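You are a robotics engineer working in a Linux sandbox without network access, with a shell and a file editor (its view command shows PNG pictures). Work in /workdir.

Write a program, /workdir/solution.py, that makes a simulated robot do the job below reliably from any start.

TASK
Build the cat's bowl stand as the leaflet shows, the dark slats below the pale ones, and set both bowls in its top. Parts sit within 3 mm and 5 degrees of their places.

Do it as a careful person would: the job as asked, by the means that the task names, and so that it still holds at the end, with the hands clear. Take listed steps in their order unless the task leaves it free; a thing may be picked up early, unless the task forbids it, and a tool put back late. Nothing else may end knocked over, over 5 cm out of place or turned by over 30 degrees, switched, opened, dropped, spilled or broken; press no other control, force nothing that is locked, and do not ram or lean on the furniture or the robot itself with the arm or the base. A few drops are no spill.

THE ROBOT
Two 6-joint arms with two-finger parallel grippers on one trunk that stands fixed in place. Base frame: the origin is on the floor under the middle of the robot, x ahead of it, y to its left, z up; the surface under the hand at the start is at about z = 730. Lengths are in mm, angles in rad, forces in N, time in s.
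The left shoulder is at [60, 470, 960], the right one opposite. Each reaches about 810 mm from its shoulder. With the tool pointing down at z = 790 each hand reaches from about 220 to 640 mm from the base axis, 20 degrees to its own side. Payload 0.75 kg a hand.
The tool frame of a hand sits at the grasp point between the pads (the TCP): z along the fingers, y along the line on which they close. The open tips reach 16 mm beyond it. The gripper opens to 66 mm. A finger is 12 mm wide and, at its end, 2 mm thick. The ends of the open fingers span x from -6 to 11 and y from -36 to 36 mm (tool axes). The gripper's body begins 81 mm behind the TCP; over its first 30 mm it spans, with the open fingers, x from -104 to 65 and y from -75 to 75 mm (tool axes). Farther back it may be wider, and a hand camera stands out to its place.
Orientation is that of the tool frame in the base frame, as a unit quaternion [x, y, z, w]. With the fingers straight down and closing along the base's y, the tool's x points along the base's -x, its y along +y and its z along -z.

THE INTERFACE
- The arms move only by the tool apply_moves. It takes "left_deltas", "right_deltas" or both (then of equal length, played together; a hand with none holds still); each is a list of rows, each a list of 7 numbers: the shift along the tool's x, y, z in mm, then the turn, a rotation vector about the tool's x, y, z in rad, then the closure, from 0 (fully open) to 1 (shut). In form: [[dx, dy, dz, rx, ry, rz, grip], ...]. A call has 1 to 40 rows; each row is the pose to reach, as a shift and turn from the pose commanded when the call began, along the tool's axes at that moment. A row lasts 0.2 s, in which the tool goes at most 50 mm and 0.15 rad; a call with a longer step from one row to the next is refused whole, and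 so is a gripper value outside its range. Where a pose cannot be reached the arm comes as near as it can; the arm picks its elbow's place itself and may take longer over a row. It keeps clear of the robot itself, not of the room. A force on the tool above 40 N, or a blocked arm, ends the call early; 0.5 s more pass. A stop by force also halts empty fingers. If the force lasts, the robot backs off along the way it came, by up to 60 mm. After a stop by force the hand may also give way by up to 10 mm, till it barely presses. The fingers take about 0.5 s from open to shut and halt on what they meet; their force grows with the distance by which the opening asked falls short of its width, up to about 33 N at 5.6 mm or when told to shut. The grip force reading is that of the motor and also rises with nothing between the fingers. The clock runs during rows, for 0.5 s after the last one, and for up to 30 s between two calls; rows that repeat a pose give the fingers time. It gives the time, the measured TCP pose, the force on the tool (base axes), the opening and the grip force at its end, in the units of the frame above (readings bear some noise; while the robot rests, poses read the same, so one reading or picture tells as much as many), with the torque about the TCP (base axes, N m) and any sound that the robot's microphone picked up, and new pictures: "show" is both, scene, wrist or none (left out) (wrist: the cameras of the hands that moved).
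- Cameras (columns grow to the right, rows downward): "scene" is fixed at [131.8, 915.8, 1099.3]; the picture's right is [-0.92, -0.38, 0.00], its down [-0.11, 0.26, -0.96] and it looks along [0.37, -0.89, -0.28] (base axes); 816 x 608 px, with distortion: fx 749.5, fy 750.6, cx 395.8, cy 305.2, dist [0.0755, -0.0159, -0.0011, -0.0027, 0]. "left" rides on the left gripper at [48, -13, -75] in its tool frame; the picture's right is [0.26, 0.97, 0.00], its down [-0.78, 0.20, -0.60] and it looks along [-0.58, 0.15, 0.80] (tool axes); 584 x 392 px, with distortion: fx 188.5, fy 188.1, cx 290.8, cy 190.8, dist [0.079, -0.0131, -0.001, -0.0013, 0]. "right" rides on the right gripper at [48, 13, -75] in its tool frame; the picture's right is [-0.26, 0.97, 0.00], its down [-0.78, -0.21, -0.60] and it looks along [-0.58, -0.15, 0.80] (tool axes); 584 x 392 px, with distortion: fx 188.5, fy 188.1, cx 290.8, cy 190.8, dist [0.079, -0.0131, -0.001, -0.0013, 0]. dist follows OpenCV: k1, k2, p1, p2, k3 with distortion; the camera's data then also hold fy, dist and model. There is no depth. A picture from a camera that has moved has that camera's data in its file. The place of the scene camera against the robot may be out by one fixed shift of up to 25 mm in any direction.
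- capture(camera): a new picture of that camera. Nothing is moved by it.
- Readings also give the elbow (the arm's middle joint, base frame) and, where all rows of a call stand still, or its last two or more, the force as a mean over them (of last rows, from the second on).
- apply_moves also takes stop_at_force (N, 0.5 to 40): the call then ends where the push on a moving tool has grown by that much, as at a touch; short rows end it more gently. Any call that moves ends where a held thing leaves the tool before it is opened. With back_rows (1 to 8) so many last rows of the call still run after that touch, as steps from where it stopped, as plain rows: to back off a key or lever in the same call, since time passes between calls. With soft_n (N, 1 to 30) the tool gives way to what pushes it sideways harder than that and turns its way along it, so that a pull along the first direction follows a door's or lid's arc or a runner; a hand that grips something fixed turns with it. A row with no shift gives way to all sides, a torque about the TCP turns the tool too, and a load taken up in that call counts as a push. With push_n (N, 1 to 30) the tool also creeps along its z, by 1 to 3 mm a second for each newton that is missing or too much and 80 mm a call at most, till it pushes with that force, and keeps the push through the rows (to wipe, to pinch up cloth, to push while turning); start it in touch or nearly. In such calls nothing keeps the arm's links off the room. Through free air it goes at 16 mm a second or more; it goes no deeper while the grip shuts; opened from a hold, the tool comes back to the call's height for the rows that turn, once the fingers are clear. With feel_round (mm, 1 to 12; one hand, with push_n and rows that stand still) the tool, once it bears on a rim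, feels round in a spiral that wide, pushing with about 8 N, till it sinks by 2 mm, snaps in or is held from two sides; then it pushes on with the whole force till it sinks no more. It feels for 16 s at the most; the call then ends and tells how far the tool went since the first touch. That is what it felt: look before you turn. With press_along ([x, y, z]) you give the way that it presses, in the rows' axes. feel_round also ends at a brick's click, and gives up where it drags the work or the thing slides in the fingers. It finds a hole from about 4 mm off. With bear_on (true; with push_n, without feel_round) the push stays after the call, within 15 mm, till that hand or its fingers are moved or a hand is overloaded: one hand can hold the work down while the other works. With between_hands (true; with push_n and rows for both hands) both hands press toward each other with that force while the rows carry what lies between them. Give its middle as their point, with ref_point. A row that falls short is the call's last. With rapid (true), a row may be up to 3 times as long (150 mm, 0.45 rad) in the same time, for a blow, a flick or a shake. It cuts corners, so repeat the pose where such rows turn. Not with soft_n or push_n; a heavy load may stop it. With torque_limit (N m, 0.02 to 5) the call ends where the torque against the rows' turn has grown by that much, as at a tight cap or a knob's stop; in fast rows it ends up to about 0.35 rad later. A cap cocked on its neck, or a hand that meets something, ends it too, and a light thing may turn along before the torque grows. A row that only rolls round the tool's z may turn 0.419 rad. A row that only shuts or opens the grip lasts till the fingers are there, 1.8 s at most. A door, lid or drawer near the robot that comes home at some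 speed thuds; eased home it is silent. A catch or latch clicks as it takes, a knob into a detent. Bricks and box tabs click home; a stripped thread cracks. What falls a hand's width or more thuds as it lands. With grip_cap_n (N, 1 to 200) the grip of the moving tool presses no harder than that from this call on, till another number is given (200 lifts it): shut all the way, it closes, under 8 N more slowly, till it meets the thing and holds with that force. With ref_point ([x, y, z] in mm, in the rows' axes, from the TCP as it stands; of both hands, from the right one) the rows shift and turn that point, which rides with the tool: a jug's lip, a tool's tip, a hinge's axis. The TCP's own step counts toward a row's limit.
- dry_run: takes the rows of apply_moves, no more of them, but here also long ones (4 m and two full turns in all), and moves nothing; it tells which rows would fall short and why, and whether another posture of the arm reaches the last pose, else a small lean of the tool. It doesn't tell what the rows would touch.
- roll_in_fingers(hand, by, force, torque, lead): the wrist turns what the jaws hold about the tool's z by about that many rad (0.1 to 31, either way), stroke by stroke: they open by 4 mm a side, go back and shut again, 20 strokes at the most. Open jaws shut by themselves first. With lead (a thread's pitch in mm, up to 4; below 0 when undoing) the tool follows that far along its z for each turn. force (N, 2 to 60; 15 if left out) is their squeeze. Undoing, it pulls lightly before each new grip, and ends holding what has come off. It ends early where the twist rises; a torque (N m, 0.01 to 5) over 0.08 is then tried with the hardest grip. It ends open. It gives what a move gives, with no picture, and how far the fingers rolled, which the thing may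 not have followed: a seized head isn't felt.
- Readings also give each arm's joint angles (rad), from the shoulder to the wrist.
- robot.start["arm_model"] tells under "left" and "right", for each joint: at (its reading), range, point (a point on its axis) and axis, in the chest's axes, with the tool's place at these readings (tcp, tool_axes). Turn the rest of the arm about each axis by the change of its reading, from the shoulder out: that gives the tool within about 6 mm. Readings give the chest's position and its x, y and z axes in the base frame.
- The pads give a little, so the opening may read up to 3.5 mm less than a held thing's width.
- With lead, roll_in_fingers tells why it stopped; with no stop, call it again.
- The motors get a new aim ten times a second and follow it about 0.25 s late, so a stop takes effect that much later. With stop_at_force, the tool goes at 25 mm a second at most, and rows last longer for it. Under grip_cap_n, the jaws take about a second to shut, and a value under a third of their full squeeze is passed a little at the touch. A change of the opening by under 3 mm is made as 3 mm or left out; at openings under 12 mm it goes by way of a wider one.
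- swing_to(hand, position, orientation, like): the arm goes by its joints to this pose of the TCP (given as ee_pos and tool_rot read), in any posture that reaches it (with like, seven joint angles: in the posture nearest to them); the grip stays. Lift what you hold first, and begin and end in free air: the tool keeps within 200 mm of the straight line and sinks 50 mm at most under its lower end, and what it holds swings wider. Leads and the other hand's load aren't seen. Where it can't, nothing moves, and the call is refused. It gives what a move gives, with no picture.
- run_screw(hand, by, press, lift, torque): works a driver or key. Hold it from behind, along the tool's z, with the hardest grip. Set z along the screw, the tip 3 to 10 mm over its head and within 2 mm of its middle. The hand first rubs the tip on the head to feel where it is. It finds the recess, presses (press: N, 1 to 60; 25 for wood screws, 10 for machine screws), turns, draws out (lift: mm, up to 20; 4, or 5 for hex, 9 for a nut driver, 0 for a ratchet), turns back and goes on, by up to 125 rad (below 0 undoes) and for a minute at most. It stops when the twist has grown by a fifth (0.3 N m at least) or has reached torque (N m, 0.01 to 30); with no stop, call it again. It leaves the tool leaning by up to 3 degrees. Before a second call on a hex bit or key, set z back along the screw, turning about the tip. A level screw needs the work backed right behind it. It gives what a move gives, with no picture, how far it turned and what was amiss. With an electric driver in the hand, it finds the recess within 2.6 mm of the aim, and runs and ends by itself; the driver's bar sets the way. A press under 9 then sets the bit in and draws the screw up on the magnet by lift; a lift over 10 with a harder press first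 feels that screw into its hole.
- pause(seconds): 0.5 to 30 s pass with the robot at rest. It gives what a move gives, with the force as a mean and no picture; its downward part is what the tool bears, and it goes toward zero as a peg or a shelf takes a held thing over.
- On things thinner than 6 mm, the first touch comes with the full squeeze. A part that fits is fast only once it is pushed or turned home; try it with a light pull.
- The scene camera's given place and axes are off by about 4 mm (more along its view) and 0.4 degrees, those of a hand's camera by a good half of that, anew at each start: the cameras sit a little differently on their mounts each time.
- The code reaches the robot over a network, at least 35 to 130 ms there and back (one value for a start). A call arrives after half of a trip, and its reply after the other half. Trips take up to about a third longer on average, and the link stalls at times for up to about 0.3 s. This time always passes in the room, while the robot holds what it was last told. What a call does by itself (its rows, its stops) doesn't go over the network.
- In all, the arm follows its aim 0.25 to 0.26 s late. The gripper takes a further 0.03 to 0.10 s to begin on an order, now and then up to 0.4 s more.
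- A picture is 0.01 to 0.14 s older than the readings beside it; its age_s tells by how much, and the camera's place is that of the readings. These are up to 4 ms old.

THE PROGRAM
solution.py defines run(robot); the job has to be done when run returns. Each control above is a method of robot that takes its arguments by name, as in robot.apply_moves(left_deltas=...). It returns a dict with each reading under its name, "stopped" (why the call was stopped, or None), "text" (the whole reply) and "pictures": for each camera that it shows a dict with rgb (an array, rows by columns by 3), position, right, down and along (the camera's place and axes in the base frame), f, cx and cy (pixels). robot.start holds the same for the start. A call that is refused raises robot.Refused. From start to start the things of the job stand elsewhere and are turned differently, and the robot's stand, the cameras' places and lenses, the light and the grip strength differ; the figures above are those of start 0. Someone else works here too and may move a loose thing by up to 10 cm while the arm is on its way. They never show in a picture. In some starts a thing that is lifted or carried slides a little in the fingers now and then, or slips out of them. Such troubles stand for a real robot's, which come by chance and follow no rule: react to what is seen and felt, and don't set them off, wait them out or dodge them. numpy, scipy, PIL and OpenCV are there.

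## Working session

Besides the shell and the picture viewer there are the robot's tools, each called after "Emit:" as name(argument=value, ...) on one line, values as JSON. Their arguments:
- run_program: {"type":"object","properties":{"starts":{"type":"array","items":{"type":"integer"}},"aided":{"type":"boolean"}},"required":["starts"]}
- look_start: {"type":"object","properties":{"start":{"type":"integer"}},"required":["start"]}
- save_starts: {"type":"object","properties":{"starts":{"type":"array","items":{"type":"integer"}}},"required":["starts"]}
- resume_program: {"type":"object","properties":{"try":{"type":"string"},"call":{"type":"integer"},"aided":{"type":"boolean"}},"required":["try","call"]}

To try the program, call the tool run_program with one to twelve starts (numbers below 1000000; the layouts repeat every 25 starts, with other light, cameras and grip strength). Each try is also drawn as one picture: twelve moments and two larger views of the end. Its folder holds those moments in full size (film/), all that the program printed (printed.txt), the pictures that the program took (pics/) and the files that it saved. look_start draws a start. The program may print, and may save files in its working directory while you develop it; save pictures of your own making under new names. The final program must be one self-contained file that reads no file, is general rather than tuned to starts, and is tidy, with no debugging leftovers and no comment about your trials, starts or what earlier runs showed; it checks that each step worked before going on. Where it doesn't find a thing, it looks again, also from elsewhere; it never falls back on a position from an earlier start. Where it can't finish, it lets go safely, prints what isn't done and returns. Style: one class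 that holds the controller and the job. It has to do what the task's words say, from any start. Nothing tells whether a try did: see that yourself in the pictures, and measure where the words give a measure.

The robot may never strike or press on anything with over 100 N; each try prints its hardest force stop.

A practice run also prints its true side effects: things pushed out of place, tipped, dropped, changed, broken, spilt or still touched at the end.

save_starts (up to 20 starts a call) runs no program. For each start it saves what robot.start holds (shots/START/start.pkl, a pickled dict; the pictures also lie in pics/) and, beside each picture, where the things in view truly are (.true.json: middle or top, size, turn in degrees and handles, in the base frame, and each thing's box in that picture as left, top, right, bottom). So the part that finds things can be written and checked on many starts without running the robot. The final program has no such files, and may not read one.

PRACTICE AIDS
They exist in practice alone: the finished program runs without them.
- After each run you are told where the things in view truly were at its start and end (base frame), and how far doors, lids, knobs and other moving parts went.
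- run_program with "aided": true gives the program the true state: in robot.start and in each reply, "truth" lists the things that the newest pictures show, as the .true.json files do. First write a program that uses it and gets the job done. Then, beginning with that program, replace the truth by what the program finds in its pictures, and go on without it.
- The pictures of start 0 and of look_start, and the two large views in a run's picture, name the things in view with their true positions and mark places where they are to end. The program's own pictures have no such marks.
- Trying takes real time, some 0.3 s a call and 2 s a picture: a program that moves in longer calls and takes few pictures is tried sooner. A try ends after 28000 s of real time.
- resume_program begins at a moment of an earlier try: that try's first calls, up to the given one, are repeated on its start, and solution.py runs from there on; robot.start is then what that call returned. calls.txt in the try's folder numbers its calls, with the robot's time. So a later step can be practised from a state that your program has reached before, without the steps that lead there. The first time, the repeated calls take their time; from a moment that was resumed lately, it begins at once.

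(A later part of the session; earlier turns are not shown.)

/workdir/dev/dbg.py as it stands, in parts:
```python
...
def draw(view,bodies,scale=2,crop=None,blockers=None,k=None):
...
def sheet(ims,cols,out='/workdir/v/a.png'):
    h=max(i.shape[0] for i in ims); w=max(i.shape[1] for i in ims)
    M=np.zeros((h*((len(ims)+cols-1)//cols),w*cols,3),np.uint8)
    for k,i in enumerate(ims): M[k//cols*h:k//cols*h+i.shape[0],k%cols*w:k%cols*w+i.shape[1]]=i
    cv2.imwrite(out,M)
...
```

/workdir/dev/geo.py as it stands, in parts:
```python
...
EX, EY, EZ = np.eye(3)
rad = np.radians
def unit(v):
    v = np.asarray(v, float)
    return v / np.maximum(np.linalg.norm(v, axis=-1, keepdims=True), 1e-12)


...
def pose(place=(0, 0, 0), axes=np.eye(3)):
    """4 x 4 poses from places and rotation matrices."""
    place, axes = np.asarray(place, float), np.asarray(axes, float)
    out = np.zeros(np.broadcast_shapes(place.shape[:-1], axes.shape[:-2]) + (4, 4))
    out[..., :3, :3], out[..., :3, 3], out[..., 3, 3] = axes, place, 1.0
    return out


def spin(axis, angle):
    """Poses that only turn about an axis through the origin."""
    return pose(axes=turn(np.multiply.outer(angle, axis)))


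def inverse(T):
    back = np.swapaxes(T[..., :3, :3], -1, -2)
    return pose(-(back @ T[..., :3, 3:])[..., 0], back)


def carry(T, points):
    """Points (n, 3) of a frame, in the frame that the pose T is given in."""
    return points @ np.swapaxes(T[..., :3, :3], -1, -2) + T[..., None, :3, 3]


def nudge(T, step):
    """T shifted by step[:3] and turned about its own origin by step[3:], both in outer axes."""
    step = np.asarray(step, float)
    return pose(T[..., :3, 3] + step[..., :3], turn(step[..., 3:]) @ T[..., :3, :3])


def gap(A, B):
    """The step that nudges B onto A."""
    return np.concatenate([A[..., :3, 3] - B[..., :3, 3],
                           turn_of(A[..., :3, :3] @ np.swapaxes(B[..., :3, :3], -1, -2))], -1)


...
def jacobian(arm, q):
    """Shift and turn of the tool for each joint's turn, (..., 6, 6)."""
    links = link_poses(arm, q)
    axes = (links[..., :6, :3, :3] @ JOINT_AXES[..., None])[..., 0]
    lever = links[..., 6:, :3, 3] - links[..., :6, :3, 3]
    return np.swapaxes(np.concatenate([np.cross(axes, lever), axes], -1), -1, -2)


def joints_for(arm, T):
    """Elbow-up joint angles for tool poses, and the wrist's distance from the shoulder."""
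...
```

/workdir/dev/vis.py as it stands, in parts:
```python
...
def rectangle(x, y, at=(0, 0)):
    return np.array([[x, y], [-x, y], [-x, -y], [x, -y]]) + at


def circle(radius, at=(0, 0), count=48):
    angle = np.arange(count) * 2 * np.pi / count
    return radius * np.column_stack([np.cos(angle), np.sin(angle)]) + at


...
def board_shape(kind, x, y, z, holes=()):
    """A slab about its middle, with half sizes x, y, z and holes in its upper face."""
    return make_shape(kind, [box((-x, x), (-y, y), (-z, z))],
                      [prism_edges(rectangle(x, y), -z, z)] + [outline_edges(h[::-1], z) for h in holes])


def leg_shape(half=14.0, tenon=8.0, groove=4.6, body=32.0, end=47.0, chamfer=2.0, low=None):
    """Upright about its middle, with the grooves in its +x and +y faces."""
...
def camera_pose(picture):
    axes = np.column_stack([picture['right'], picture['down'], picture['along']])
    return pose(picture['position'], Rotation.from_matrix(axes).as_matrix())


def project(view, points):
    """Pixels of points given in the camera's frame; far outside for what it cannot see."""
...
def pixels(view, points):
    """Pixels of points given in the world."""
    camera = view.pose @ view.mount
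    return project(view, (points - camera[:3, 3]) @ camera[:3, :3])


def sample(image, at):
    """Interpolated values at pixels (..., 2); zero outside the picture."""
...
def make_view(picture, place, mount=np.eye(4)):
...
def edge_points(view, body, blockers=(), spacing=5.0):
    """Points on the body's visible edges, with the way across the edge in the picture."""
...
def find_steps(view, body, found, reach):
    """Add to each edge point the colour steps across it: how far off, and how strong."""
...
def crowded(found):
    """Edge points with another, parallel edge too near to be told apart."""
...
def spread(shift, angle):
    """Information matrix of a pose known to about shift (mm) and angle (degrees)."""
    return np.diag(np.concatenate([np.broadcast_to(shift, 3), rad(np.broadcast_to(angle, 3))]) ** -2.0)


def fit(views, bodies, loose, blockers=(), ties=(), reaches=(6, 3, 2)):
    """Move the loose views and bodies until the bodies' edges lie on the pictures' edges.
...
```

```bash
cd /workdir; cat >> dev/vis.py <<'EOF'


# ---------------------------------------------------------------- searching

def edge_distances(view):
    """For 16 ways from bright to dark, each pixel's distance to the nearest such edge."""
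    if not hasattr(view, 'distances'):
        smooth = np.sqrt(cv2.GaussianBlur(view.rgb, (0, 0), 0.8) + 10) * 16
        dx, dy = (cv2.Sobel(smooth, cv2.CV_32F, *order) for order in ((1, 0), (0, 1)))
        edge = (cv2.Canny(dx.astype(np.int16), dy.astype(np.int16), 30, 55, L2gradient=True) > 0) & (view.free > 0)
        way = np.arctan2(-dy.sum(2), -dx.sum(2)) * 8 / np.pi
        view.distances = np.stack([
            np.minimum(4 * cv2.distanceTransform((~(edge & (np.abs((way - k + 8) % 16 - 8) < 1))).astype(np.uint8),
                                                 cv2.DIST_L2, 3), 255).astype(np.uint8) for k in range(16)])
    return view.distances


def match(view, local, points, outward, signed, width):
    """How near points lie to the picture's edges, for many poses (local: body in camera).

    outward is a step from each point along its edge, with the face on its left in the
    picture. Returns a closeness from 0 to 1 and whether the point is in the picture.
    """
    distances = edge_distances(view)
    local = local.astype(np.float32)
    at = project(view, carry(local, points.astype(np.float32)))
    way = project(view, carry(local, (points + outward).astype(np.float32))) - at
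    bins = np.round(np.arctan2(-way[..., 0], way[..., 1]) * 8 / np.pi).astype(int) % 16
    u = np.clip(at[..., 0] + 0.5, 0, view.free.shape[1] - 1).astype(int)
    v = np.clip(at[..., 1] + 0.5, 0, view.free.shape[0] - 1).astype(int)
    distance = np.minimum(distances[bins, v, u], np.where(signed, 255, distances[bins ^ 8, v, u]))
    seen = view.free[v, u] > 0
    return seen / (1 + (distance / np.float32(4 * width)) ** 2), seen


def template(view, body, blockers=(), most=160):
    """The body's visible edge points, as match takes them."""
    found = edge_points(view, body, blockers)
    rows = np.unique(np.linspace(0, len(found.at) - 1, min(most, len(found.at))).astype(int))
    points, ends = found.points[rows], body.shape.edges[found.row[rows]]
    along = 0.5 * unit(ends[:, 1] - ends[:, 0])
    way = pixels(view, carry(body.pose, points + along)) - found.at[rows]
    along *= np.sign(np.sum(way[:, ::-1] * (1, -1) * found.across[rows], 1))[:, None]
    return points, along, found.lit[rows] & (body.shape.kind == 'pale')


def anneal(score, covariance, widths, count=600):
    """The step with the best score(steps, width), by sampling ever nearer to the best ones."""
    random = np.random.default_rng(0)
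    information = np.linalg.pinv(covariance)
    best = random.multivariate_normal(np.zeros(len(covariance)), covariance, count, method='eigh')
    best[0] = 0
    for width in widths:
        scatter = np.cov(best.T) * 0.4 + covariance * 1e-4
        steps = np.vstack([best, best[random.integers(len(best), size=count)] +
                           random.multivariate_normal(np.zeros(len(covariance)), scatter, count, method='eigh')])
        scores = score(steps, width) - 0.5 * np.einsum('ni,ij,nj->n', steps, information, steps)
        best = steps[np.argsort(-scores)[:count // 15]]
    return best[0]


def aim(view, bodies, covariance, widths=(8, 6, 5, 4, 3, 2.5, 2, 1.5)):
    """Roughly find the pose of a view, near where it is believed to be, from known bodies."""
    parts = [(body, template(view, body, bodies, 120)) for body in bodies]
    points = np.vstack([carry(body.pose, part[0]) for body, part in parts])
    along = np.vstack([part[1] @ body.pose[:3, :3].T for body, part in parts])
    signed = np.concatenate([part[2] for _, part in parts])

    def score(steps, width):
        near, seen = match(view, inverse(nudge(view.pose, steps) @ view.mount), points, along, signed, width)
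        return np.sum(near + 0.35 * ~seen, 1)

    if len(points):
        view.pose = nudge(view.pose, anneal(score, covariance, widths))


# ---------------------------------------------------------------- the gripper
# Sections of a finger: z, then its span in x and (outward from the pad) in y.

FINGER = np.array([(16, -3, 10, 0, 3), (-42, -19, 22, 5, 21), (-49, -21, 30, 6, 25), (-56, -23, 31, 7, 28),
                   (-61, -17, 23, 7, 27), (-81, -17, 23, 7, 27)], float)


def mask_fingers(view, opening, margin=2.0):
    """Mark the pixels that the hand's own fingers may cover as not free."""
    height, width = view.free.shape
    matrix = np.array([[view.f[0], 0, view.centre[0]], [0, view.f[1], view.centre[1]], [0, 0, 1]])
    grid = np.stack(np.meshgrid(np.arange(0, width + 8, 8.0), np.arange(0, height + 8, 8.0)), -1)
    rays = cv2.undistortPoints(grid.reshape(-1, 1, 2), matrix, view.dist).reshape(grid.shape).astype(np.float32)
    rays = sample(rays, np.stack(np.meshgrid(np.arange(width), np.arange(height)), -1) / 8)
    canvas = np.ones((1000, 1000), np.float32)
    for side in (-1, 1):
        for pair in zip(FINGER, FINGER[1:]):
            corners = np.array([(x, side * (opening / 2 + y), z + margin * (z > 0))
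                                for z, x0, x1, y0, y1 in pair
                                for x in (x0 - margin, x1 + margin) for y in (y0 - margin, y1 + margin)])
            local = carry(inverse(view.mount), corners)
            flat = local[:, :2] / np.maximum(local[:, 2:], 4) * 200 + 500
            cv2.fillConvexPoly(canvas, cv2.convexHull(np.round(flat).astype(np.int32)), 0)
    view.free *= sample(canvas, rays * 200 + 500) > 0.99
EOF
cat > dev/t3.py <<'EOF'
import sys,time; sys.path.insert(0,'dev')
from dbg import *
def body(shape,T): return Record(shape=shape,pose=T,prior=None)
def plate(z,hx=59,hy=139,hs=8.5,R=None,by=72):
    holes=[rectangle(hs,hs,(sx*hx,sy*hy)) for sx in(-1,1) for sy in(-1,1)]
    if R: holes+=[circle(R,(0,s*by)) for s in(-1,1)]
    return board_shape('pale',80,160,z,holes)
def load(path):
    L=pickle.load(open(path,'rb')); V=[]; last=None
    for t,r,k in L:
        if 'left_ee_pos' in r: last=r
        for h,p in (r.get('pictures') or {}).items():
            if h=='scene': v=make_view(p,camera_pose(p))
            else:
                T=pose(last[h+'_ee_pos'],Rotation.from_quat(last[h+'_tool_rot']).as_matrix()); M=inverse(T)@camera_pose(p)
                v=make_view(p,T,M); mask_fingers(v,last[h+'_opening'])
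                q=np.array(last[h+'_joint angles']); s=-1 if h=='left' else 1
                v.q=np.array([s*q[0],q[1]+.1974,q[3]-.1974,s*q[4],q[5],s*q[6]])
            v.name=h; v.read=v.pose.copy(); v.tag=t; V.append(v)
    return V
if __name__=='__main__':
    V=load('runs/004_start0/log.pkl')
    B=[body(plate(11.5),pose([560,62,753.5])),body(plate(8,R=52),pose([520,360,768])@spin(EZ,rad(90))),
       body(board_shape('pale',18,115,9,[rectangle(8.5,8.5,(0,y)) for y in(-90,-30,30,90)]),pose([405,62,751]))]
    for y in(-172,-206,-240): B.append(body(board_shape('pale' if y!=-206 else 'dark',130.5,4,16),pose([515,y,758])))
    ims=[]
    for i,v in enumerate(V):
        t=time.time()
        S=spread(6,1) if v.name=='scene' else spread(8,3)
        v.prior=(v.read,S)
        aim(v,B,np.linalg.inv(S)); t1=time.time()
        fit([v],B,[v])
        g=gap(v.pose,v.read)
        print(i,v.name,g[:3],np.degrees(g[3:]),sum(b.support[0] for b in B),round(t1-t,2),round(time.time()-t1,2))
    sheet([draw(V[i],B,1.5,(0,0,584,300)) for i in(7,8,13,20)],2)
    pickle.dump([v.pose for v in V],open('v/poses4.pkl','wb'))
EOF
python3 dev/t3.py
```

```text
0 scene [ 6.15 -8.69  0.65] [-0.23 -0.44 -0.06] [713.36 325.63] 0.44 0.05
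1 right [-0.07  7.82 -7.75] [-4.39 -4.36  0.85] [390.69 178.66] 0.21 0.03
2 left [ 1.59 -0.02  1.02] [ 0.57 -0.28  0.55] [419.81 205.71] 0.23 0.03
3 right [ 19.29 -19.45 -18.52] [ 1.84 -0.17  4.28] [132.87  44.31] 0.11 0.03
4 left [ 1.69  0.15 -1.23] [ 0.76 -0.56  0.45] [321.94 154.92] 0.19 0.03
5 left [1.52 0.49 0.77] [ 0.55 -0.26  0.31] [304.62 152.33] 0.18 0.03
6 left [ 0.74 -4.44  6.1 ] [0.49 1.46 1.82] [354.86 159.15] 0.18 0.03
7 left [-0.54 -2.36  3.26] [0.25 0.19 0.96] [511.48 207.94] 0.21 0.04
8 left [-7.11 -1.25  4.38] [ 1.34 -0.07  0.5 ] [560.5  219.89] 0.24 0.04
9 left [ 1.19 -1.48  1.54] [0.45 0.23 0.61] [408.49 229.77] 0.15 0.03
10 left [ 5.56 -3.47  7.63] [0.65 2.99 0.39] [390.01 170.99] 0.16 0.03
11 left [10.58 -2.41 -2.16] [1.28 2.7  1.15] [320.36 166.55] 0.14 0.03
12 left [-7.11  9.29 10.9 ] [-3.67 -0.74 -0.11] [412.14 145.72] 0.16 0.03
13 left [ 2.38 -1.31  1.09] [0.27 0.53 0.41] [289.63 130.85] 0.14 0.03
14 left [-8.22 -4.23  3.39] [ 1.4  -1.36  0.29] [219.91 103.49] 0.13 0.03
15 left [-10.    -1.33  -0.35] [ 1.5  -2.5  -0.19] [206.27 116.89] 0.11 0.03
16 left [ 0.27 -0.46  2.4 ] [0.46 0.83 0.42] [332.91 164.26] 0.23 0.03
17 left [ 6.38  2.34 12.06] [ 1.22  2.68 -0.31] [438.33 172.13] 0.23 0.04
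18 left [ 2.1  -4.23  2.08] [1.56 0.35 0.34] [322.18 134.46] 0.15 0.03
19 right [ 2.97  2.34 14.13] [-5.52 -0.19  2.4 ] [156.95  97.9 ] 0.12 0.03
20 right [0.84 0.15 2.79] [-2.84 -1.71  1.57] [434.18 226.54] 0.24 0.04
21 right [ 0.16 -1.05  3.92] [-3.33 -1.78  1.28] [588.85 321.39] 0.31 0.04
22 right [-0.02  0.99  2.42] [-2.73 -2.37  1.31] [581.96 296.49] 0.28 0.04
23 right [0.15 0.18 2.03] [-2.9  -2.59  1.32] [657.6  379.93] 0.26 0.04
24 right [-3.91  2.4   0.36] [-2.34 -3.21  1.59] [625.77 278.17] 0.25 0.04
25 right [-2.42  5.28  5.11] [-2.14 -2.5   1.47] [416.44 278.57] 0.2 0.03
26 right [-11.42   6.69   8.04] [-1.43 -3.25  2.5 ] [238.81 147.96] 0.15 0.03
27 right [ 5.18  1.56 11.46] [-5.63 -2.32  0.81] [228.56 142.21] 0.14 0.03
```

View /workdir/v/a.png

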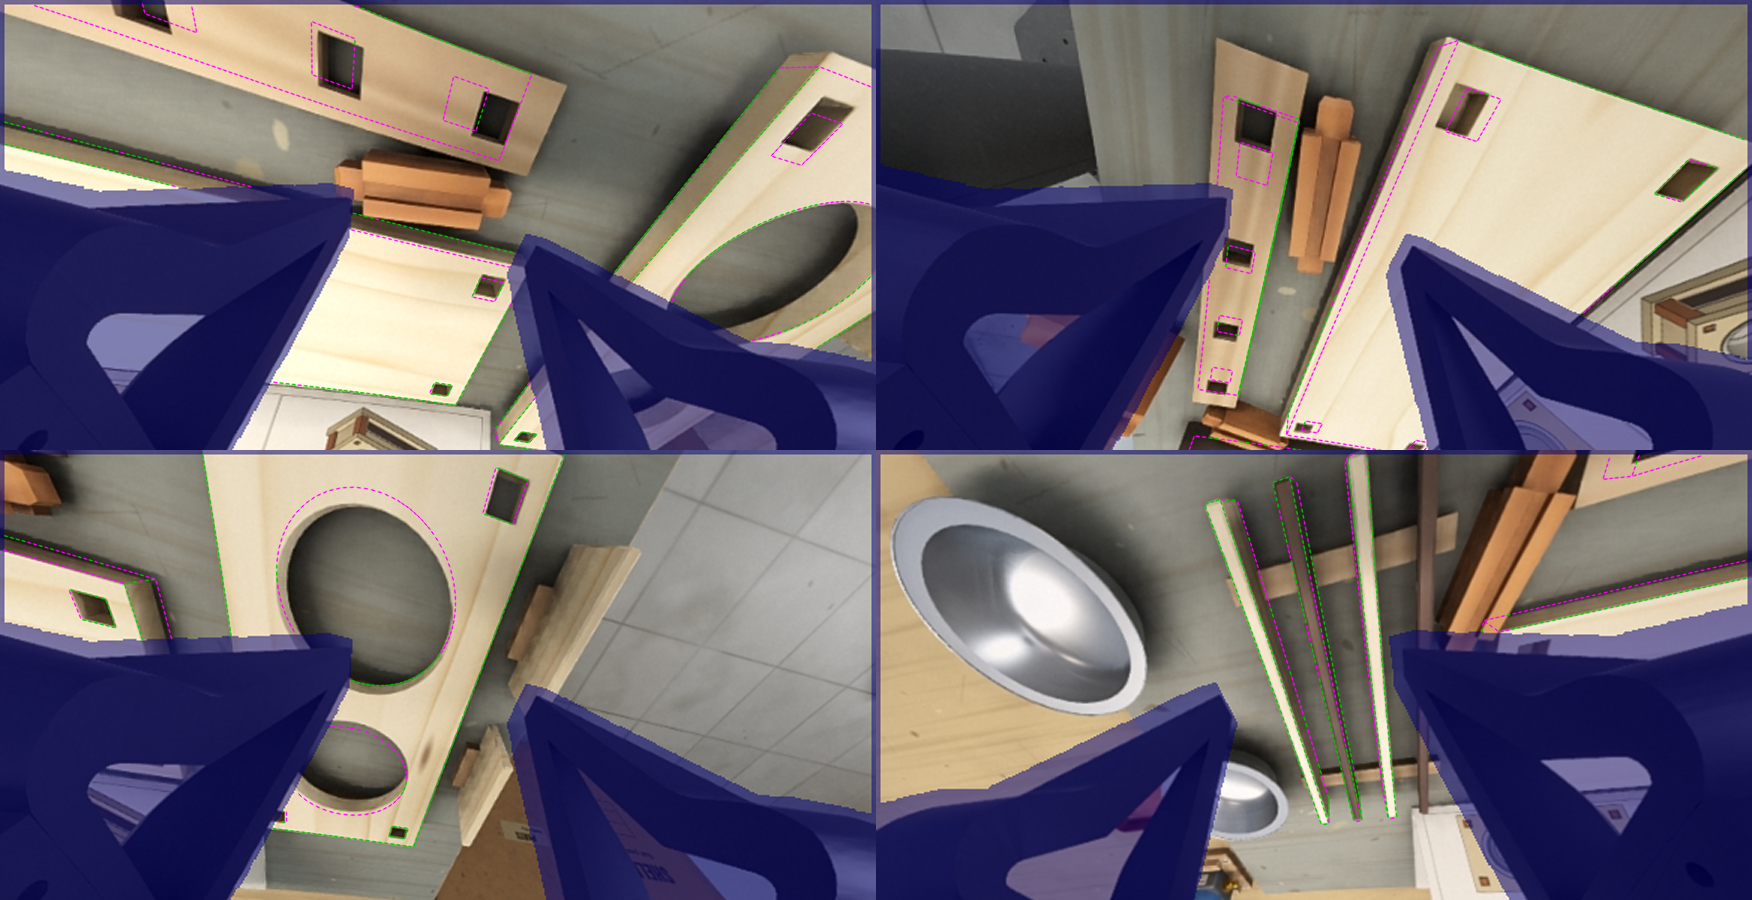

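```bash
cd /workdir; cat > dev/ba.py <<'EOF'
import sys,time; sys.path.insert(0,'dev')
from dbg import *
import vis
from t3 import load, body
def raw(kind,boxes,edges,longest=30.0):
    # fixed number of pieces per edge so that rows stay put
    pieces=[]
    for a,b,f,s in np.concatenate(edges):
        L=np.linalg.norm(b-a); n=8 if L>135 else 3 if L>45 else 1
        cuts=np.linspace(a,b,n+1); pieces+=[(p,q,f,s) for p,q in zip(cuts,cuts[1:])]
    boxes=np.array(boxes)
    return Record(kind=kind,boxes=boxes,edges=np.array(pieces),bounds=np.array([boxes[:,0].min(0),boxes[:,1].max(0)]))
vis.make_shape=raw
def bundle(V,build,P,free,reaches,cams=True,bias=True):
    for reach in reaches:
        B=build(P)
        for v in V:
            if cams: fit([v],[b for b in B],[v],reaches=(reach,))
        D=[]
        for k in free:
            Q=dict(P); Q[k]+=0.01; D.append(build(Q))
        obs=[]
        for vi,v in enumerate(V):
            for bi,b in enumerate(B):
                f=find_steps(v,b,edge_points(v,b,B),reach)
                if not len(f.at): continue
                e=b.shape.edges[f.row]; sh=(np.linalg.norm(f.points-e[:,0],axis=1)/np.linalg.norm(e[:,1]-e[:,0],axis=1))[:,None]
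                W=carry(b.pose,f.points)
                g=np.stack([np.sum((pixels(v,W+0.01*d)-f.at)*f.across,1)/0.01 for d in np.eye(3)],1)
                Jp=[]
                for d in D:
                    e2=d[bi].shape.edges[f.row]; Jp.append(np.sum((carry(d[bi].pose,e2[:,0]*(1-sh)+e2[:,1]*sh)-W)*g,1)/0.01)
                Jp.append((f.lit&(b.shape.kind=='pale'))*1.0*bias); Jp.append((f.rim&(b.shape.kind=='leg'))*1.0*bias)
                J=np.zeros((len(W),len(free)+2+6*len(V))); J[:,:len(free)+2]=np.array(Jp).T
                if cams: J[:,len(free)+2+6*vi:][:,:6]=-np.hstack([g,np.cross(W-v.pose[:3,3],g)])
                obs.append((J,f.offset,f.strength,np.where(crowded(f),.1,1)*np.minimum(f.size/5,1)))
        J,O,S,Wt=[np.concatenate(x) for x in zip(*obs)]
        x=np.zeros(J.shape[1])
        for width in np.maximum(reach*np.array([.6,.45,.3,.22,.2,.2]),.4):
            err=O-(J@x)[:,None]; bel=S*np.exp(-.5*(err/width)**2); t=bel.sum(1); e=(bel*err).sum(1)/np.maximum(t,1e-9); w=Wt*t/(t+.25)/width**2
            H=(J.T*w)@J+np.eye(len(x))*1e-3; r=(J.T*w)@e
            H[np.arange(len(free)+2),np.arange(len(free)+2)]+=0.2
            for vi,v in enumerate(V):
                s=slice(len(free)+2+6*vi,len(free)+8+6*vi); H[s,s]+=v.prior[1]; r[s]+=v.prior[1]@(gap(v.prior[0],v.pose)-x[s])
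            x+=np.linalg.solve(H,r)
        for k,d in zip(free,x): P[k]+=d
        if cams:
            for vi,v in enumerate(V): v.pose=nudge(v.pose,x[len(free)+2+6*vi:][:6])
    sd=np.sqrt(np.diag(np.linalg.inv(H)))
    print('rms',np.sqrt(np.sum(w*e*e)/w.sum()).round(3),'agree',(np.sum(w)*width**2/Wt.sum()).round(2),'bias px',x[len(free):len(free)+2])
    print(' '.join(f'{k}={P[k]:.2f}({s:.2f})' for k,s in zip(free,sd)))
    return build(P)
def holes(P,h): return [rectangle(P[h],P[h],(sx*P['hx'],sy*P['hy'])) for sx in(-1,1) for sy in(-1,1)]
def build(P):
    B=[body(board_shape('pale',P['px'],160,P['pz'],holes(P,'hs')),pose([560,62,765-P['pz']])),
       body(board_shape('pale',P['px'],P['ty'],P['tz'],holes(P,'ths')+[circle(P['R'],(0,s*P['by'])) for s in(-1,1)]),pose([P['tx0'],P['ty0'],P['tz0']-P['tz']])@spin(EZ,rad(90))),
       body(board_shape('pale',P['rx'],P['ry'],P['rz'],[rectangle(P['rh'],P['rh'],(0,y*P['rp'])) for y in(-1.5,-.5,.5,1.5)]),pose([P['rx0'],P['ry0'],P['rz0']-P['rz']]))]
    for i in range(3): B.append(body(board_shape('pale' if i!=1 else 'dark',P['sl'],P['st'],P['sh']),pose([P['sx'],P[f'sy{i}'],P['sz']-P['sh']])))
    for i in range(2): B.append(body(board_shape('pale',P['el'],P['et'],P['eh']),pose([P[f'ex{i}'],P['ey'],P['ez']-P['eh']])))
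    return B
if __name__=='__main__':
    V=load('runs/004_start0/log.pkl')
    P=dict(px=80,pz=10,hs=8.5,hx=60,hy=140,ty=160,tz=8,ths=9,R=49,by=68,tx0=520,ty0=360,tz0=776,rx=20,ry=130,rz=9,rh=8.5,rp=70,rx0=408,ry0=62,rz0=760,
      sl=130.5,st=4,sh=16,sx=515,sy0=-172,sy1=-206,sy2=-240,sz=774,el=50.5,et=4,eh=31.5,ex0=435,ex1=575,ey=480,ez=805)
    B=build(P)
    for v in V:
        S=spread(6,1) if v.name=='scene' else spread(4,1.5)
        T=v.read if v.name!='right' else nudge(v.read,[0,1,2,*rad([-2.9,-2.3,1.3])])
        v.pose=T; v.prior=(T,S); aim(v,B,np.linalg.inv(S))
    B=bundle(V,build,P,list(P),(8,6,5,4,3,2,2))
    for i,v in enumerate(V):
        fit([v],B,[v],reaches=(2,)); g=gap(v.pose,v.read); s=sum(b.support[0] for b in B)
        print(i,v.name[0],g[:3].round(1),np.degrees(g[3:]),int(s[0]),round(s[1]/s[0],2),end=' | ' if i%2==0 else '\n')
    sheet([draw(V[i],B,1.5,(0,0,584,260)) for i in(7,9,13,23)],2)
    pickle.dump(([v.pose for v in V],P),open('v/poses4.pkl','wb'))
EOF
python3 dev/ba.py
```

```text
rms 0.171 agree 0.68 bias px [0.15 0.  ]
px=79.85(0.03) pz=9.61(0.03) hs=8.34(0.03) hx=60.04(0.03) hy=140.18(0.03) ty=159.93(0.05) tz=7.69(0.02) ths=8.60(0.03) R=52.75(0.02) by=66.09(0.03) tx0=520.03(0.05) ty0=360.35(0.06) tz0=775.90(0.05) rx=19.88(0.02) ry=135.01(0.04) rz=7.95(0.06) rh=9.11(0.02) rp=72.07(0.03) rx0=409.96(0.05) ry0=62.06(0.04) rz0=758.10(0.06) sl=129.64(0.10) st=4.05(0.01) sh=14.39(0.02) sx=514.59(0.09) sy0=-172.23(0.07) sy1=-206.25(0.09) sy2=-240.21(0.12) sz=772.77(0.08) el=50.05(0.04) et=3.88(0.03) eh=30.83(0.05) ex0=434.72(0.08) ex1=574.66(0.09) ey=480.42(0.10) ez=804.48(0.09)
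0 s [ 7.  -8.8  0.2] [-0.23 -0.45 -0.11] 887 0.6 | 1 r [2.4 1.5 1.5] [-2.47 -2.84  0.5 ] 366 0.64
2 l [2.9 0.  0.8] [ 0.6  -0.2   0.71] 457 0.68 | 3 r [ 1.7 -1.9  2.5] [-3.33 -1.66  0.81] 129 0.58
4 l [ 2.6 -0.   0.3] [ 0.63 -0.31  0.56] 346 0.66 | 5 l [2.5 0.4 0.4] [ 0.64 -0.22  0.48] 315 0.68
6 l [ 1.5 -0.4  0.5] [ 0.61 -0.07  0.58] 388 0.75 | 7 l [ 2.1 -0.6  0.4] [ 0.65 -0.04  0.52] 535 0.75
8 l [0.1 0.4 0.5] [0.76 0.15 0.57] 551 0.73 | 9 l [ 1.9 -0.7  0.8] [0.57 0.09 0.49] 430 0.75
10 l [ 1.  -0.8  0.7] [0.51 0.32 0.61] 421 0.74 | 11 l [ 1.6 -1.4  1. ] [ 0.16 -0.    0.51] 305 0.75
12 l [ 2.4 -0.6  1. ] [0.56 0.08 0.54] 499 0.71 | 13 l [ 0.9 -1.1  1.1] [0.34 0.35 0.56] 415 0.7
14 l [ 1.5 -0.8  1.3] [0.26 0.32 0.64] 328 0.69 | 15 l [2.1 0.8 1. ] [0.43 0.31 0.41] 306 0.67
16 l [-1.2 -0.4  1.6] [0.41 0.59 0.61] 521 0.63 | 17 l [-0.1  0.2  1.1] [0.66 0.33 0.53] 483 0.73
18 l [ 1.9 -0.2  1.4] [0.59 0.22 0.62] 387 0.68 | 19 r [ 1.4 -1.   3.7] [-3.29 -1.14  1.88] 160 0.6
20 r [ 0.9 -0.1  1.6] [-2.84 -1.96  1.55] 446 0.61 | 21 r [ 0.3 -1.2  2.1] [-3.12 -1.84  1.25] 604 0.66
22 r [0.2 0.6 1.2] [-2.65 -2.45  1.32] 614 0.69 | 23 r [ 0.6 -0.2  1.2] [-2.76 -2.54  1.29] 699 0.68
24 r [-2.1  2.5  0.1] [-2.22 -3.05  1.47] 672 0.64 | 25 r [-2.1  4.9  4.6] [-1.91 -2.49  1.43] 451 0.71
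26 r [-5.5  6.6  4.8] [-2.08 -1.95  1.37] 246 0.67 | 27 r [ 0.  -0.4  2.9] [-3.58 -1.56  1.24] 223 0.67
```

View /workdir/v/a.png

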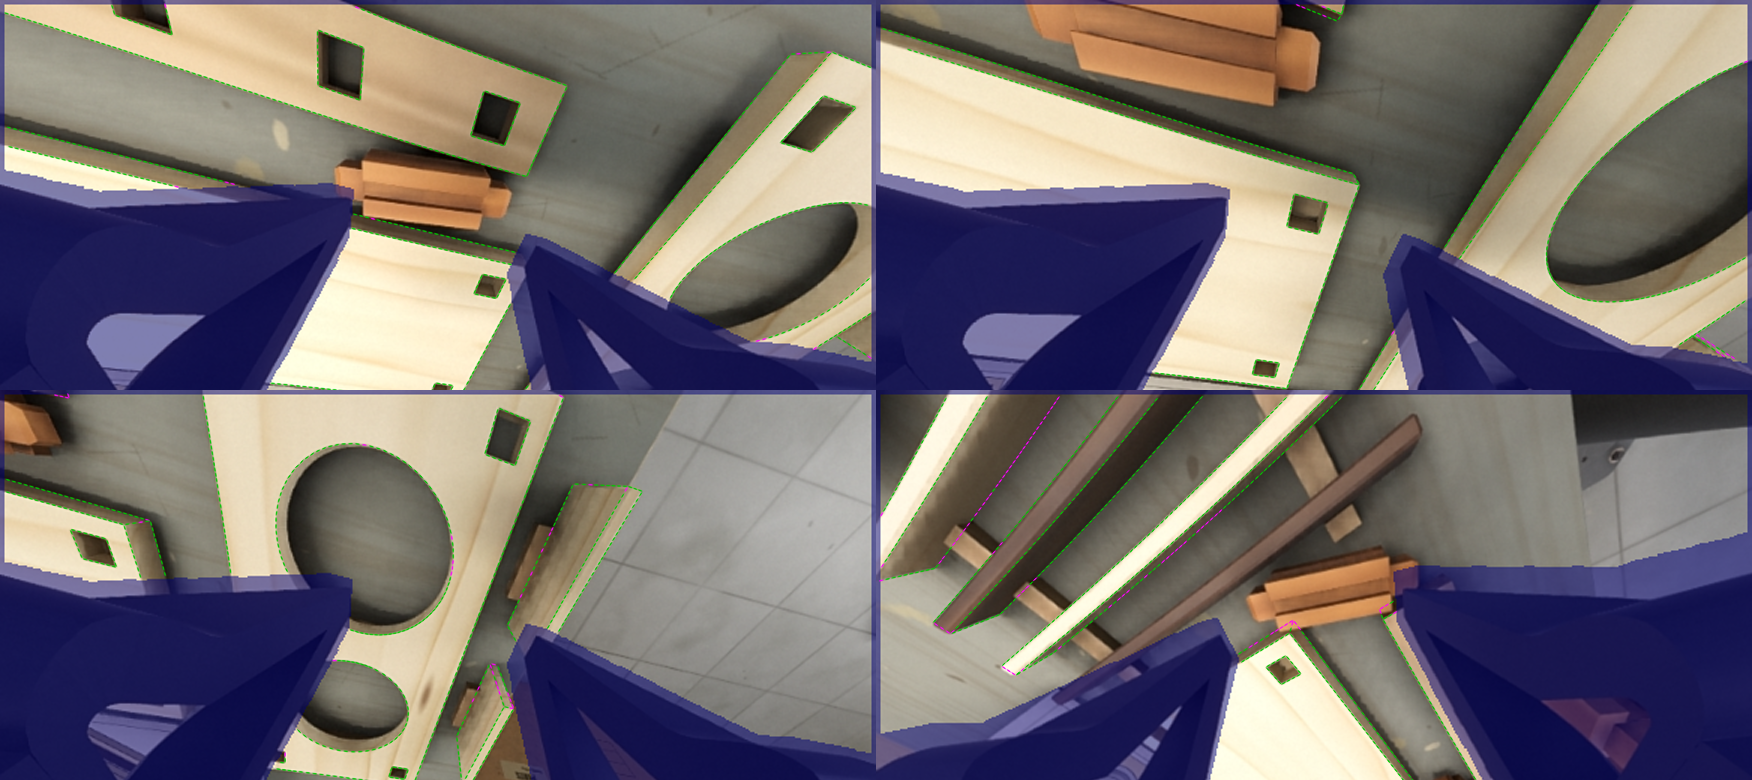

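```bash
cd /workdir
cat > dev/t4.py <<'EOF'
import sys,time; sys.path.insert(0,'dev')
from ba import *
V=load('runs/004_start0/log.pkl'); PS,P=pickle.load(open('v/poses4.pkl','rb'))
for v,T in zip(V,PS): v.pose=T; v.prior=(T,spread(1,.3))
V=[V[i] for i in (0,2,4,5,6,7,8,9,10,17,20,22,23,24)]
B=build(P)
LEG=leg_shape()
legs=[]
for c,yaw,tilt in (([363,1,789],160,0),([355,85,789],-116,0),([451,145,756],-173+90,90),([448,-105,756],70+90,90)):
    res=[]
    for k in range(4):
        b=body(LEG,pose(c)@spin(EZ,rad(yaw))@spin(EY,rad(tilt))@spin(EZ,k*np.pi/2)); b.prior=(b.pose,spread(3,3))
        fit(V,[b],[b],B+legs); s=b.support.sum(0); res.append((s[1]-.4*s[0],k,b))
    print([round(r[0]) for r in res],yaw)
    legs.append(max(res,key=lambda r:r[0])[2]); print(legs[-1].pose[:3,3],legs[-1].pose[:3,2],np.degrees(np.arctan2(legs[-1].pose[1,0],legs[-1].pose[0,0])))
L0=[l.pose.copy() for l in legs]
Q=dict(half=14,tenon=8,groove=4.6,body=32,chamfer=2)
for i in range(4):
    Q[f'up{i}']=47;Q[f'lo{i}']=47
    for j in range(6): Q[f'p{i}{j}']=0
def b2(Q):
    return B+[body(leg_shape(Q['half'],Q['tenon'],Q['groove'],Q['body'],Q[f'up{i}'],Q['chamfer'],Q[f'lo{i}']),nudge(L0[i],np.array([Q[f'p{i}{j}'] for j in range(6)])*[1,1,1,.02,.02,.02])) for i in range(4)]
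B2=bundle(V,b2,Q,list(Q),(4,3,2,2,2),cams=False)
print([b.pose[:3,3] for b in B2[-4:]])
C=[(4,(120,40,250,140)),(5,(215,70,355,175)),(7,(80,0,310,110)),(6,(240,55,370,195)),(12,(235,85,375,185)),(13,(265,125,405,275))]
sheet([draw(V[i],B2,520/max(b[2]-b[0],b[3]-b[1]),b) for i,b in C],3)
EOF
python3 dev/t4.py
```

```text
[85, 55, 33, 63] 160
[363.18   1.31 789.17] [-0.  0.  1.] 160.16049434685897
[75, 44, 10, 39] -116
[354.95  85.35 789.24] [0. 0. 1.] -115.66595992991068
[130, 234, 224, 120] -83
[450.97 145.61 756.08] [ 0.13 -0.99 -0.  ] 7.291955758494094
[95, 191, 166, 95] 160
[ 447.75 -104.99  756.26] [-0.93  0.36 -0.  ] -111.33205716834331
rms 0.182 agree 0.68 bias px [0.13 0.04]
half=13.91(0.02) tenon=8.12(0.03) groove=4.59(0.02) body=31.95(0.04) chamfer=2.30(0.04) up0=46.61(0.16) lo0=46.44(0.33) p00=-0.06(0.03) p01=0.01(0.05) p02=0.08(0.09) p03=0.03(0.07) p04=0.06(0.06) p05=-0.08(0.13) up1=46.76(0.12) lo1=47.18(0.41) p10=-0.03(0.04) p11=0.03(0.05) p12=0.12(0.09) p13=0.06(0.07) p14=-0.02(0.05) p15=0.08(0.14) up2=47.21(0.14) lo2=47.13(0.10) p20=0.08(0.03) p21=0.01(0.05) p22=-0.03(0.05) p23=0.02(0.09) p24=-0.25(0.11) p25=-0.01(0.03) up3=46.86(0.13) lo3=47.11(0.23) p30=-0.03(0.05) p31=-0.01(0.03) p32=0.03(0.05) p33=-0.01(0.11) p34=-0.02(0.10) p35=-0.03(0.04)
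[array([363.11,   1.32, 789.26]), array([354.92,  85.38, 789.36]), array([451.05, 145.61, 756.05]), array([ 447.71, -105.  ,  756.29])]
```

View /workdir/v/a.png

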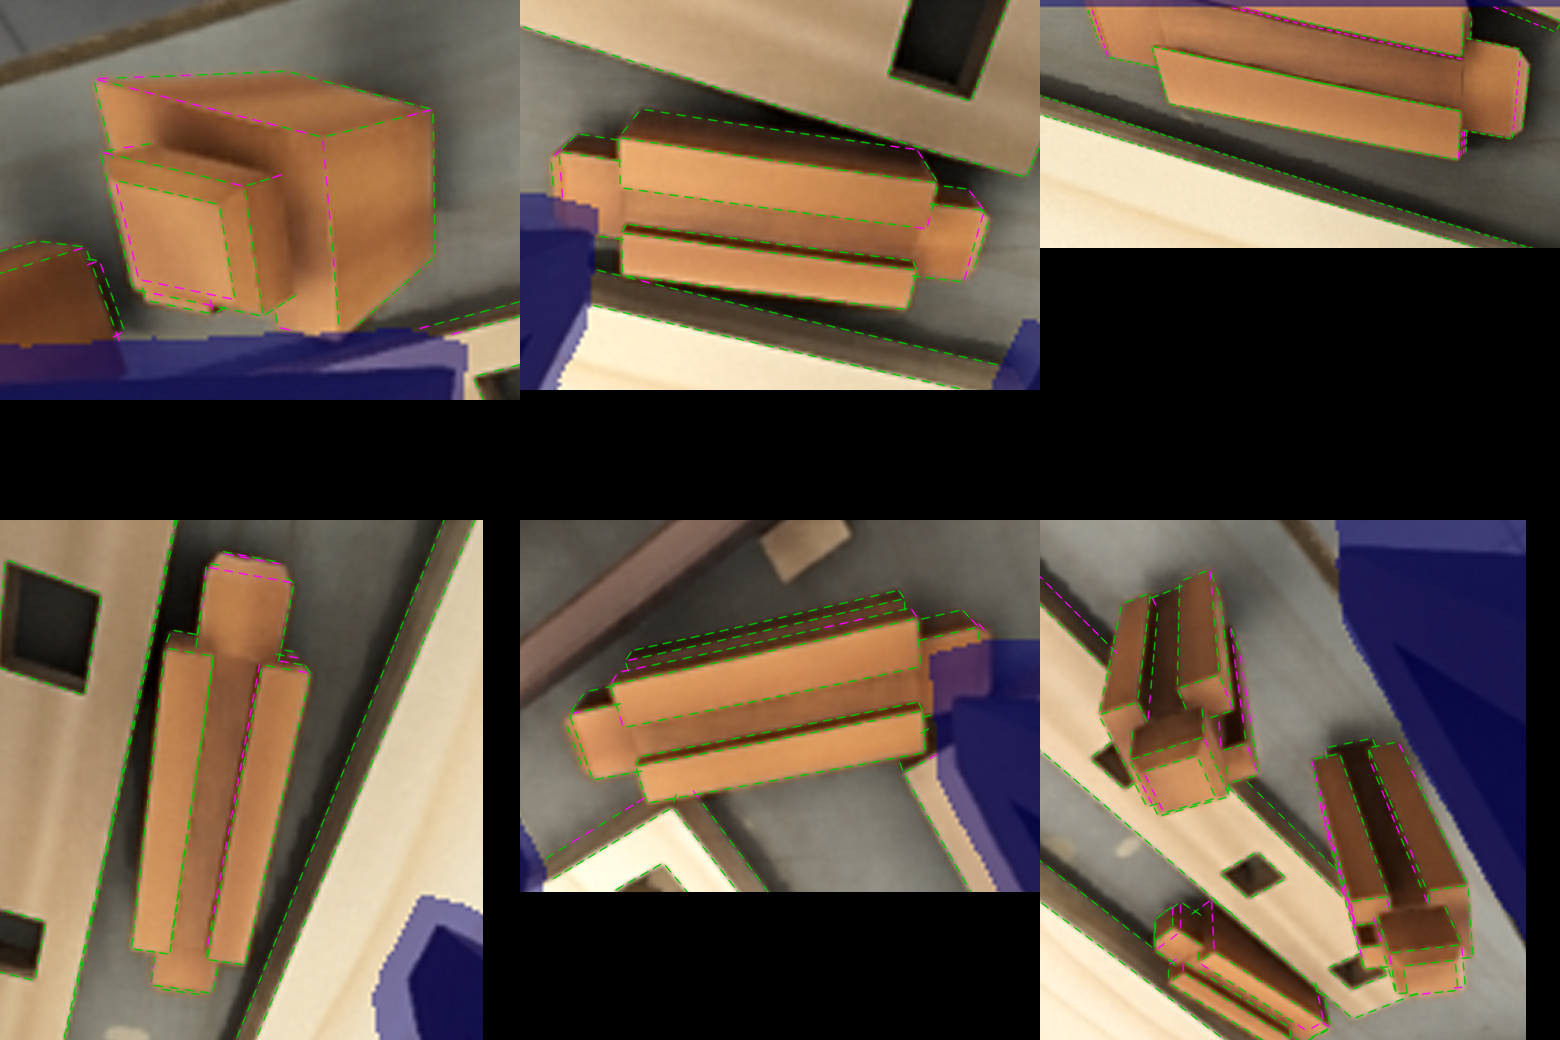

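```bash
cd /workdir
cat > dev/t5.py <<'EOF'
import sys,time; sys.path.insert(0,'dev')
from ba import *
arms = {h: Record(shoulder=np.array([60, s * 470, 960.]), upper=305.94, fore=300., tool=199.8) for h, s in (('left', 1), ('right', -1))}
V=load('runs/004_start0/log.pkl'); PS,P=pickle.load(open('v/poses4.pkl','rb'))
B=build(P)
for v,T in zip(V,PS): v.pose=T; v.prior=(T,spread(4,1.5))
V2=[v for v in load('runs/005_start0/log.pkl') if v.tag=='fcap']
for v in V2: v.prior=(v.pose,spread(4,1.5)); aim(v,B,np.linalg.inv(v.prior[1]))
for h in('left','right'):
  for v in V+V2:
    if v.name!=h: continue
    C=fit([v],B,[v],reaches=(4,2))
    q1,_=joints_for(arms[h],v.pose); q0,_=joints_for(arms[h],v.read)
    Ji=np.linalg.inv(jacobian(arms[h],q0))
    g=gap(v.pose,v.read); R=v.read[:3,:3]
    print(h[0],np.degrees(q0).round(0),'dq',((q1-q0)*1000).round(0),'sd',(np.sqrt(np.diag(Ji@C@Ji.T))*1000).round(0)[[1,4]],'tool',(g[:3]@R).round(1),np.degrees(g[3:]@R).round(1))
EOF
python3 dev/t5.py
```

```text
l [-53.  31.  62.  -0.  88. -52.] dq [  1.  11. -19.   9.  15. -12.] sd [2. 2.] tool [-2.9  0.1 -0.9] [-0.6 -0.2 -0.7]
l [-54.  35.  74.   0.  72. -54.] dq [ -0.   8. -15.  11.  12. -13.] sd [1. 2.] tool [-2.6 -0.  -0.3] [-0.6 -0.3 -0.6]
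l [-54.  38.  78.   0.  64. -54.] dq [  1.   7. -14.  11.  13. -12.] sd [1. 1.] tool [-2.5  0.4 -0.4] [-0.6 -0.2 -0.5]
l [-44.  40.  73.  -0.  67. -14.] dq [ -2.   8. -15.   9.  14. -15.] sd [1. 1.] tool [-1.5  0.4 -0.5] [-0.6  0.2 -0.6]
l [-40.  49.  65.   0.  67. -39.] dq [ -2.  11. -21.  10.  17. -15.] sd [1. 1.] tool [-2.1 -0.5 -0.5] [-0.6 -0.  -0.5]
l [-40.  49.  64.  -0.  68.  50.] dq [ -3.   6. -12.   9.  17. -16.] sd [0. 1.] tool [ 0.4  0.1 -0.5] [ 0.2  0.8 -0.6]
l [-32.  52.  62.  -0.  67. -31.] dq [ -2.  10. -21.   8.  18. -14.] sd [1. 1.] tool [-1.8 -0.7 -0.8] [-0.6  0.1 -0.5]
l [-35.  52.  54.   1.  68.  -5.] dq [ -2.  12. -25.   6.  23. -14.] sd [1. 2.] tool [-1.3 -0.2 -0.6] [-0.4  0.5 -0.6]
l [-32.  52.  61.  22.  44. -45.] dq [ -3.   8. -19.   4.  16.  -9.] sd [2. 3.] tool [-1.8 -1.4 -0.1] [-0.4 -0.  -0.4]
l [-24.  30.  83.   1.  68. -24.] dq [ -3.   9. -18.   9.  14. -15.] sd [1. 1.] tool [-2.4 -0.6 -1.1] [-0.5  0.1 -0.5]
l [-10.  27.  92.  -0.  63. -10.] dq [ -5.   6. -13.   5.  14. -17.] sd [1. 1.] tool [-0.9 -1.1 -1.1] [-0.3  0.4 -0.6]
l [-8. 43. 65. -0. 73. -8.] dq [ -2.   9. -19.   4.  17. -15.] sd [1. 2.] tool [-1.5 -0.8 -1.3] [-0.3  0.3 -0.6]
l [ -3.  34.  81.  -0.  67. -93.] dq [ -1.   9. -17.   8.  15. -11.] sd [1. 2.] tool [-0.8 -2.1 -1. ] [-0.3 -0.4 -0.4]
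l [ 1. 34. 81. -0. 67. 91.] dq [ -4.   0.  -6.   7.  16. -18.] sd [1. 2.] tool [-0.4 -1.3 -1.5] [ 0.6  0.4 -0.6]
l [-27.  24.  96.  -0.  62.  63.] dq [ -3.   4.  -9.   8.  16. -17.] sd [0. 1.] tool [ 0.2 -0.1 -1.1] [ 0.3  0.7 -0.5]
l [-24.   2. 102.  -0.  77. -24.] dq [ -3.  10. -15.   8.  13. -16.] sd [2. 3.] tool [-1.9 -0.2 -1.5] [-0.6  0.2 -0.6]
l [-32.  43.  66.  10.  67. -33.] dq [ -1.  10. -21.   6.  17. -12.] sd [1. 1.] tool [-2.2 -0.4 -0.9] [-0.5  0.1 -0.6]
l [-33.  43.  67.   6.  64. -36.] dq [ -2.  10. -21.   8.  17. -14.] sd [1. 2.] tool [-2.2 -0.7 -0.7] [-0.6  0.  -0.6]
l [-35.  42.  69.   3.  60. -40.] dq [ -2.  10. -19.   9.  16. -15.] sd [1. 2.] tool [-1.9 -0.9 -0.3] [-0.6 -0.  -0.5]
l [-34.  42.  67.   6.  64. -36.] dq [ -2.  10. -20.   8.  17. -14.] sd [1. 2.] tool [-2.1 -0.6 -0.4] [-0.6  0.1 -0.6]
l [-24.  53.  60. -39.  40.  66.] dq [ -3.   3. -10.  16.  15. -25.] sd [2. 3.] tool [-0.5 -1.9  0.4] [ 0.4  0.6 -0.5]
l [-25.  53.  60. -42.  37.  63.] dq [ -4.   3. -12.  23.  15. -31.] sd [3. 3.] tool [-0.8 -2.   0.3] [ 0.3  0.7 -0.3]
l [-26.  52.  62. -46.  34.  59.] dq [ -4.   0.  -9.  26.  11. -35.] sd [3. 3.] tool [-0.8 -2.  -0.1] [ 0.1  0.6 -0.4]
l [-25.  52.  62. -43.  37.  63.] dq [ -5.  -0.  -7.  23.  12. -32.] sd [3. 3.] tool [-0.6 -2.4 -0. ] [ 0.2  0.7 -0.4]
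r [51. 25. 71.  0. 85. 51.] dq [ 28.  11. -20. -65.  13.  25.] sd [4. 6.] tool [-2.4  1.5 -1.6] [ 2.5 -2.8 -0.4]
r [ 24.   2. 102.   0.  77.  24.] dq [ 34.   1.  -9. -65.   9.  35.] sd [ 7. 11.] tool [-2.1 -1.9 -2.7] [ 3.3 -1.6 -0.7]
r [ 23.  21. 100.   0.  61.  23.] dq [ 30.   1. -14. -69.  21.  30.] sd [4. 7.] tool [-1.6 -0.9 -4. ] [ 3.4 -1.1 -1.8]
r [35. 40. 73.  0. 67. 35.] dq [ 24.   1.  -5. -65.   7.  23.] sd [2. 3.] tool [-0.9 -0.1 -1.6] [ 2.9 -2.  -1.5]
r [ 27.  45.  69.   0.  67. -63.] dq [ 23.  -6.   5. -68.  -1.  29.] sd [1. 2.] tool [ 1.2 -0.3 -2.1] [ 1.9  3.1 -1.2]
r [43. 54. 56.  0. 72. 42.] dq [ 24.   1.  -4. -66.   5.  23.] sd [1. 1.] tool [-0.2  0.6 -1.2] [ 2.7 -2.5 -1.3]
r [ 43.  54.  56.   0.  72. -27.] dq [ 24.   0.  -3. -69.   4.  24.] sd [1. 1.] tool [-0.  -0.6 -1.2] [ 3.4  1.7 -1.2]
r [57. 52. 53.  0. 77. -4.] dq [ 31.   7. -12. -67.  10.  23.] sd [1. 1.] tool [-1.1  3.  -0.1] [ 3.8  0.4 -1.3]
r [ 48.  54.  56. -22.  56.  58.] dq [ 25.  -1.  -0. -63.   5.  21.] sd [1. 2.] tool [ 0.   4.9 -5.1] [ 1.1 -2.5 -2.1]
r [ 43.  67.  37. -40.  49.  63.] dq [ 24. -10.  20. -62.   1.  21.] sd [6. 8.] tool [ 0.7  6.5 -7.5] [ 0.6 -2.  -2.4]
r [17. 49. 60. -0. 73. 17.] dq [ 26.  -8.   6. -71.  -3.  27.] sd [15. 15.] tool [ 0.1 -0.4 -2.9] [ 3.6 -1.5 -1.1]
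```

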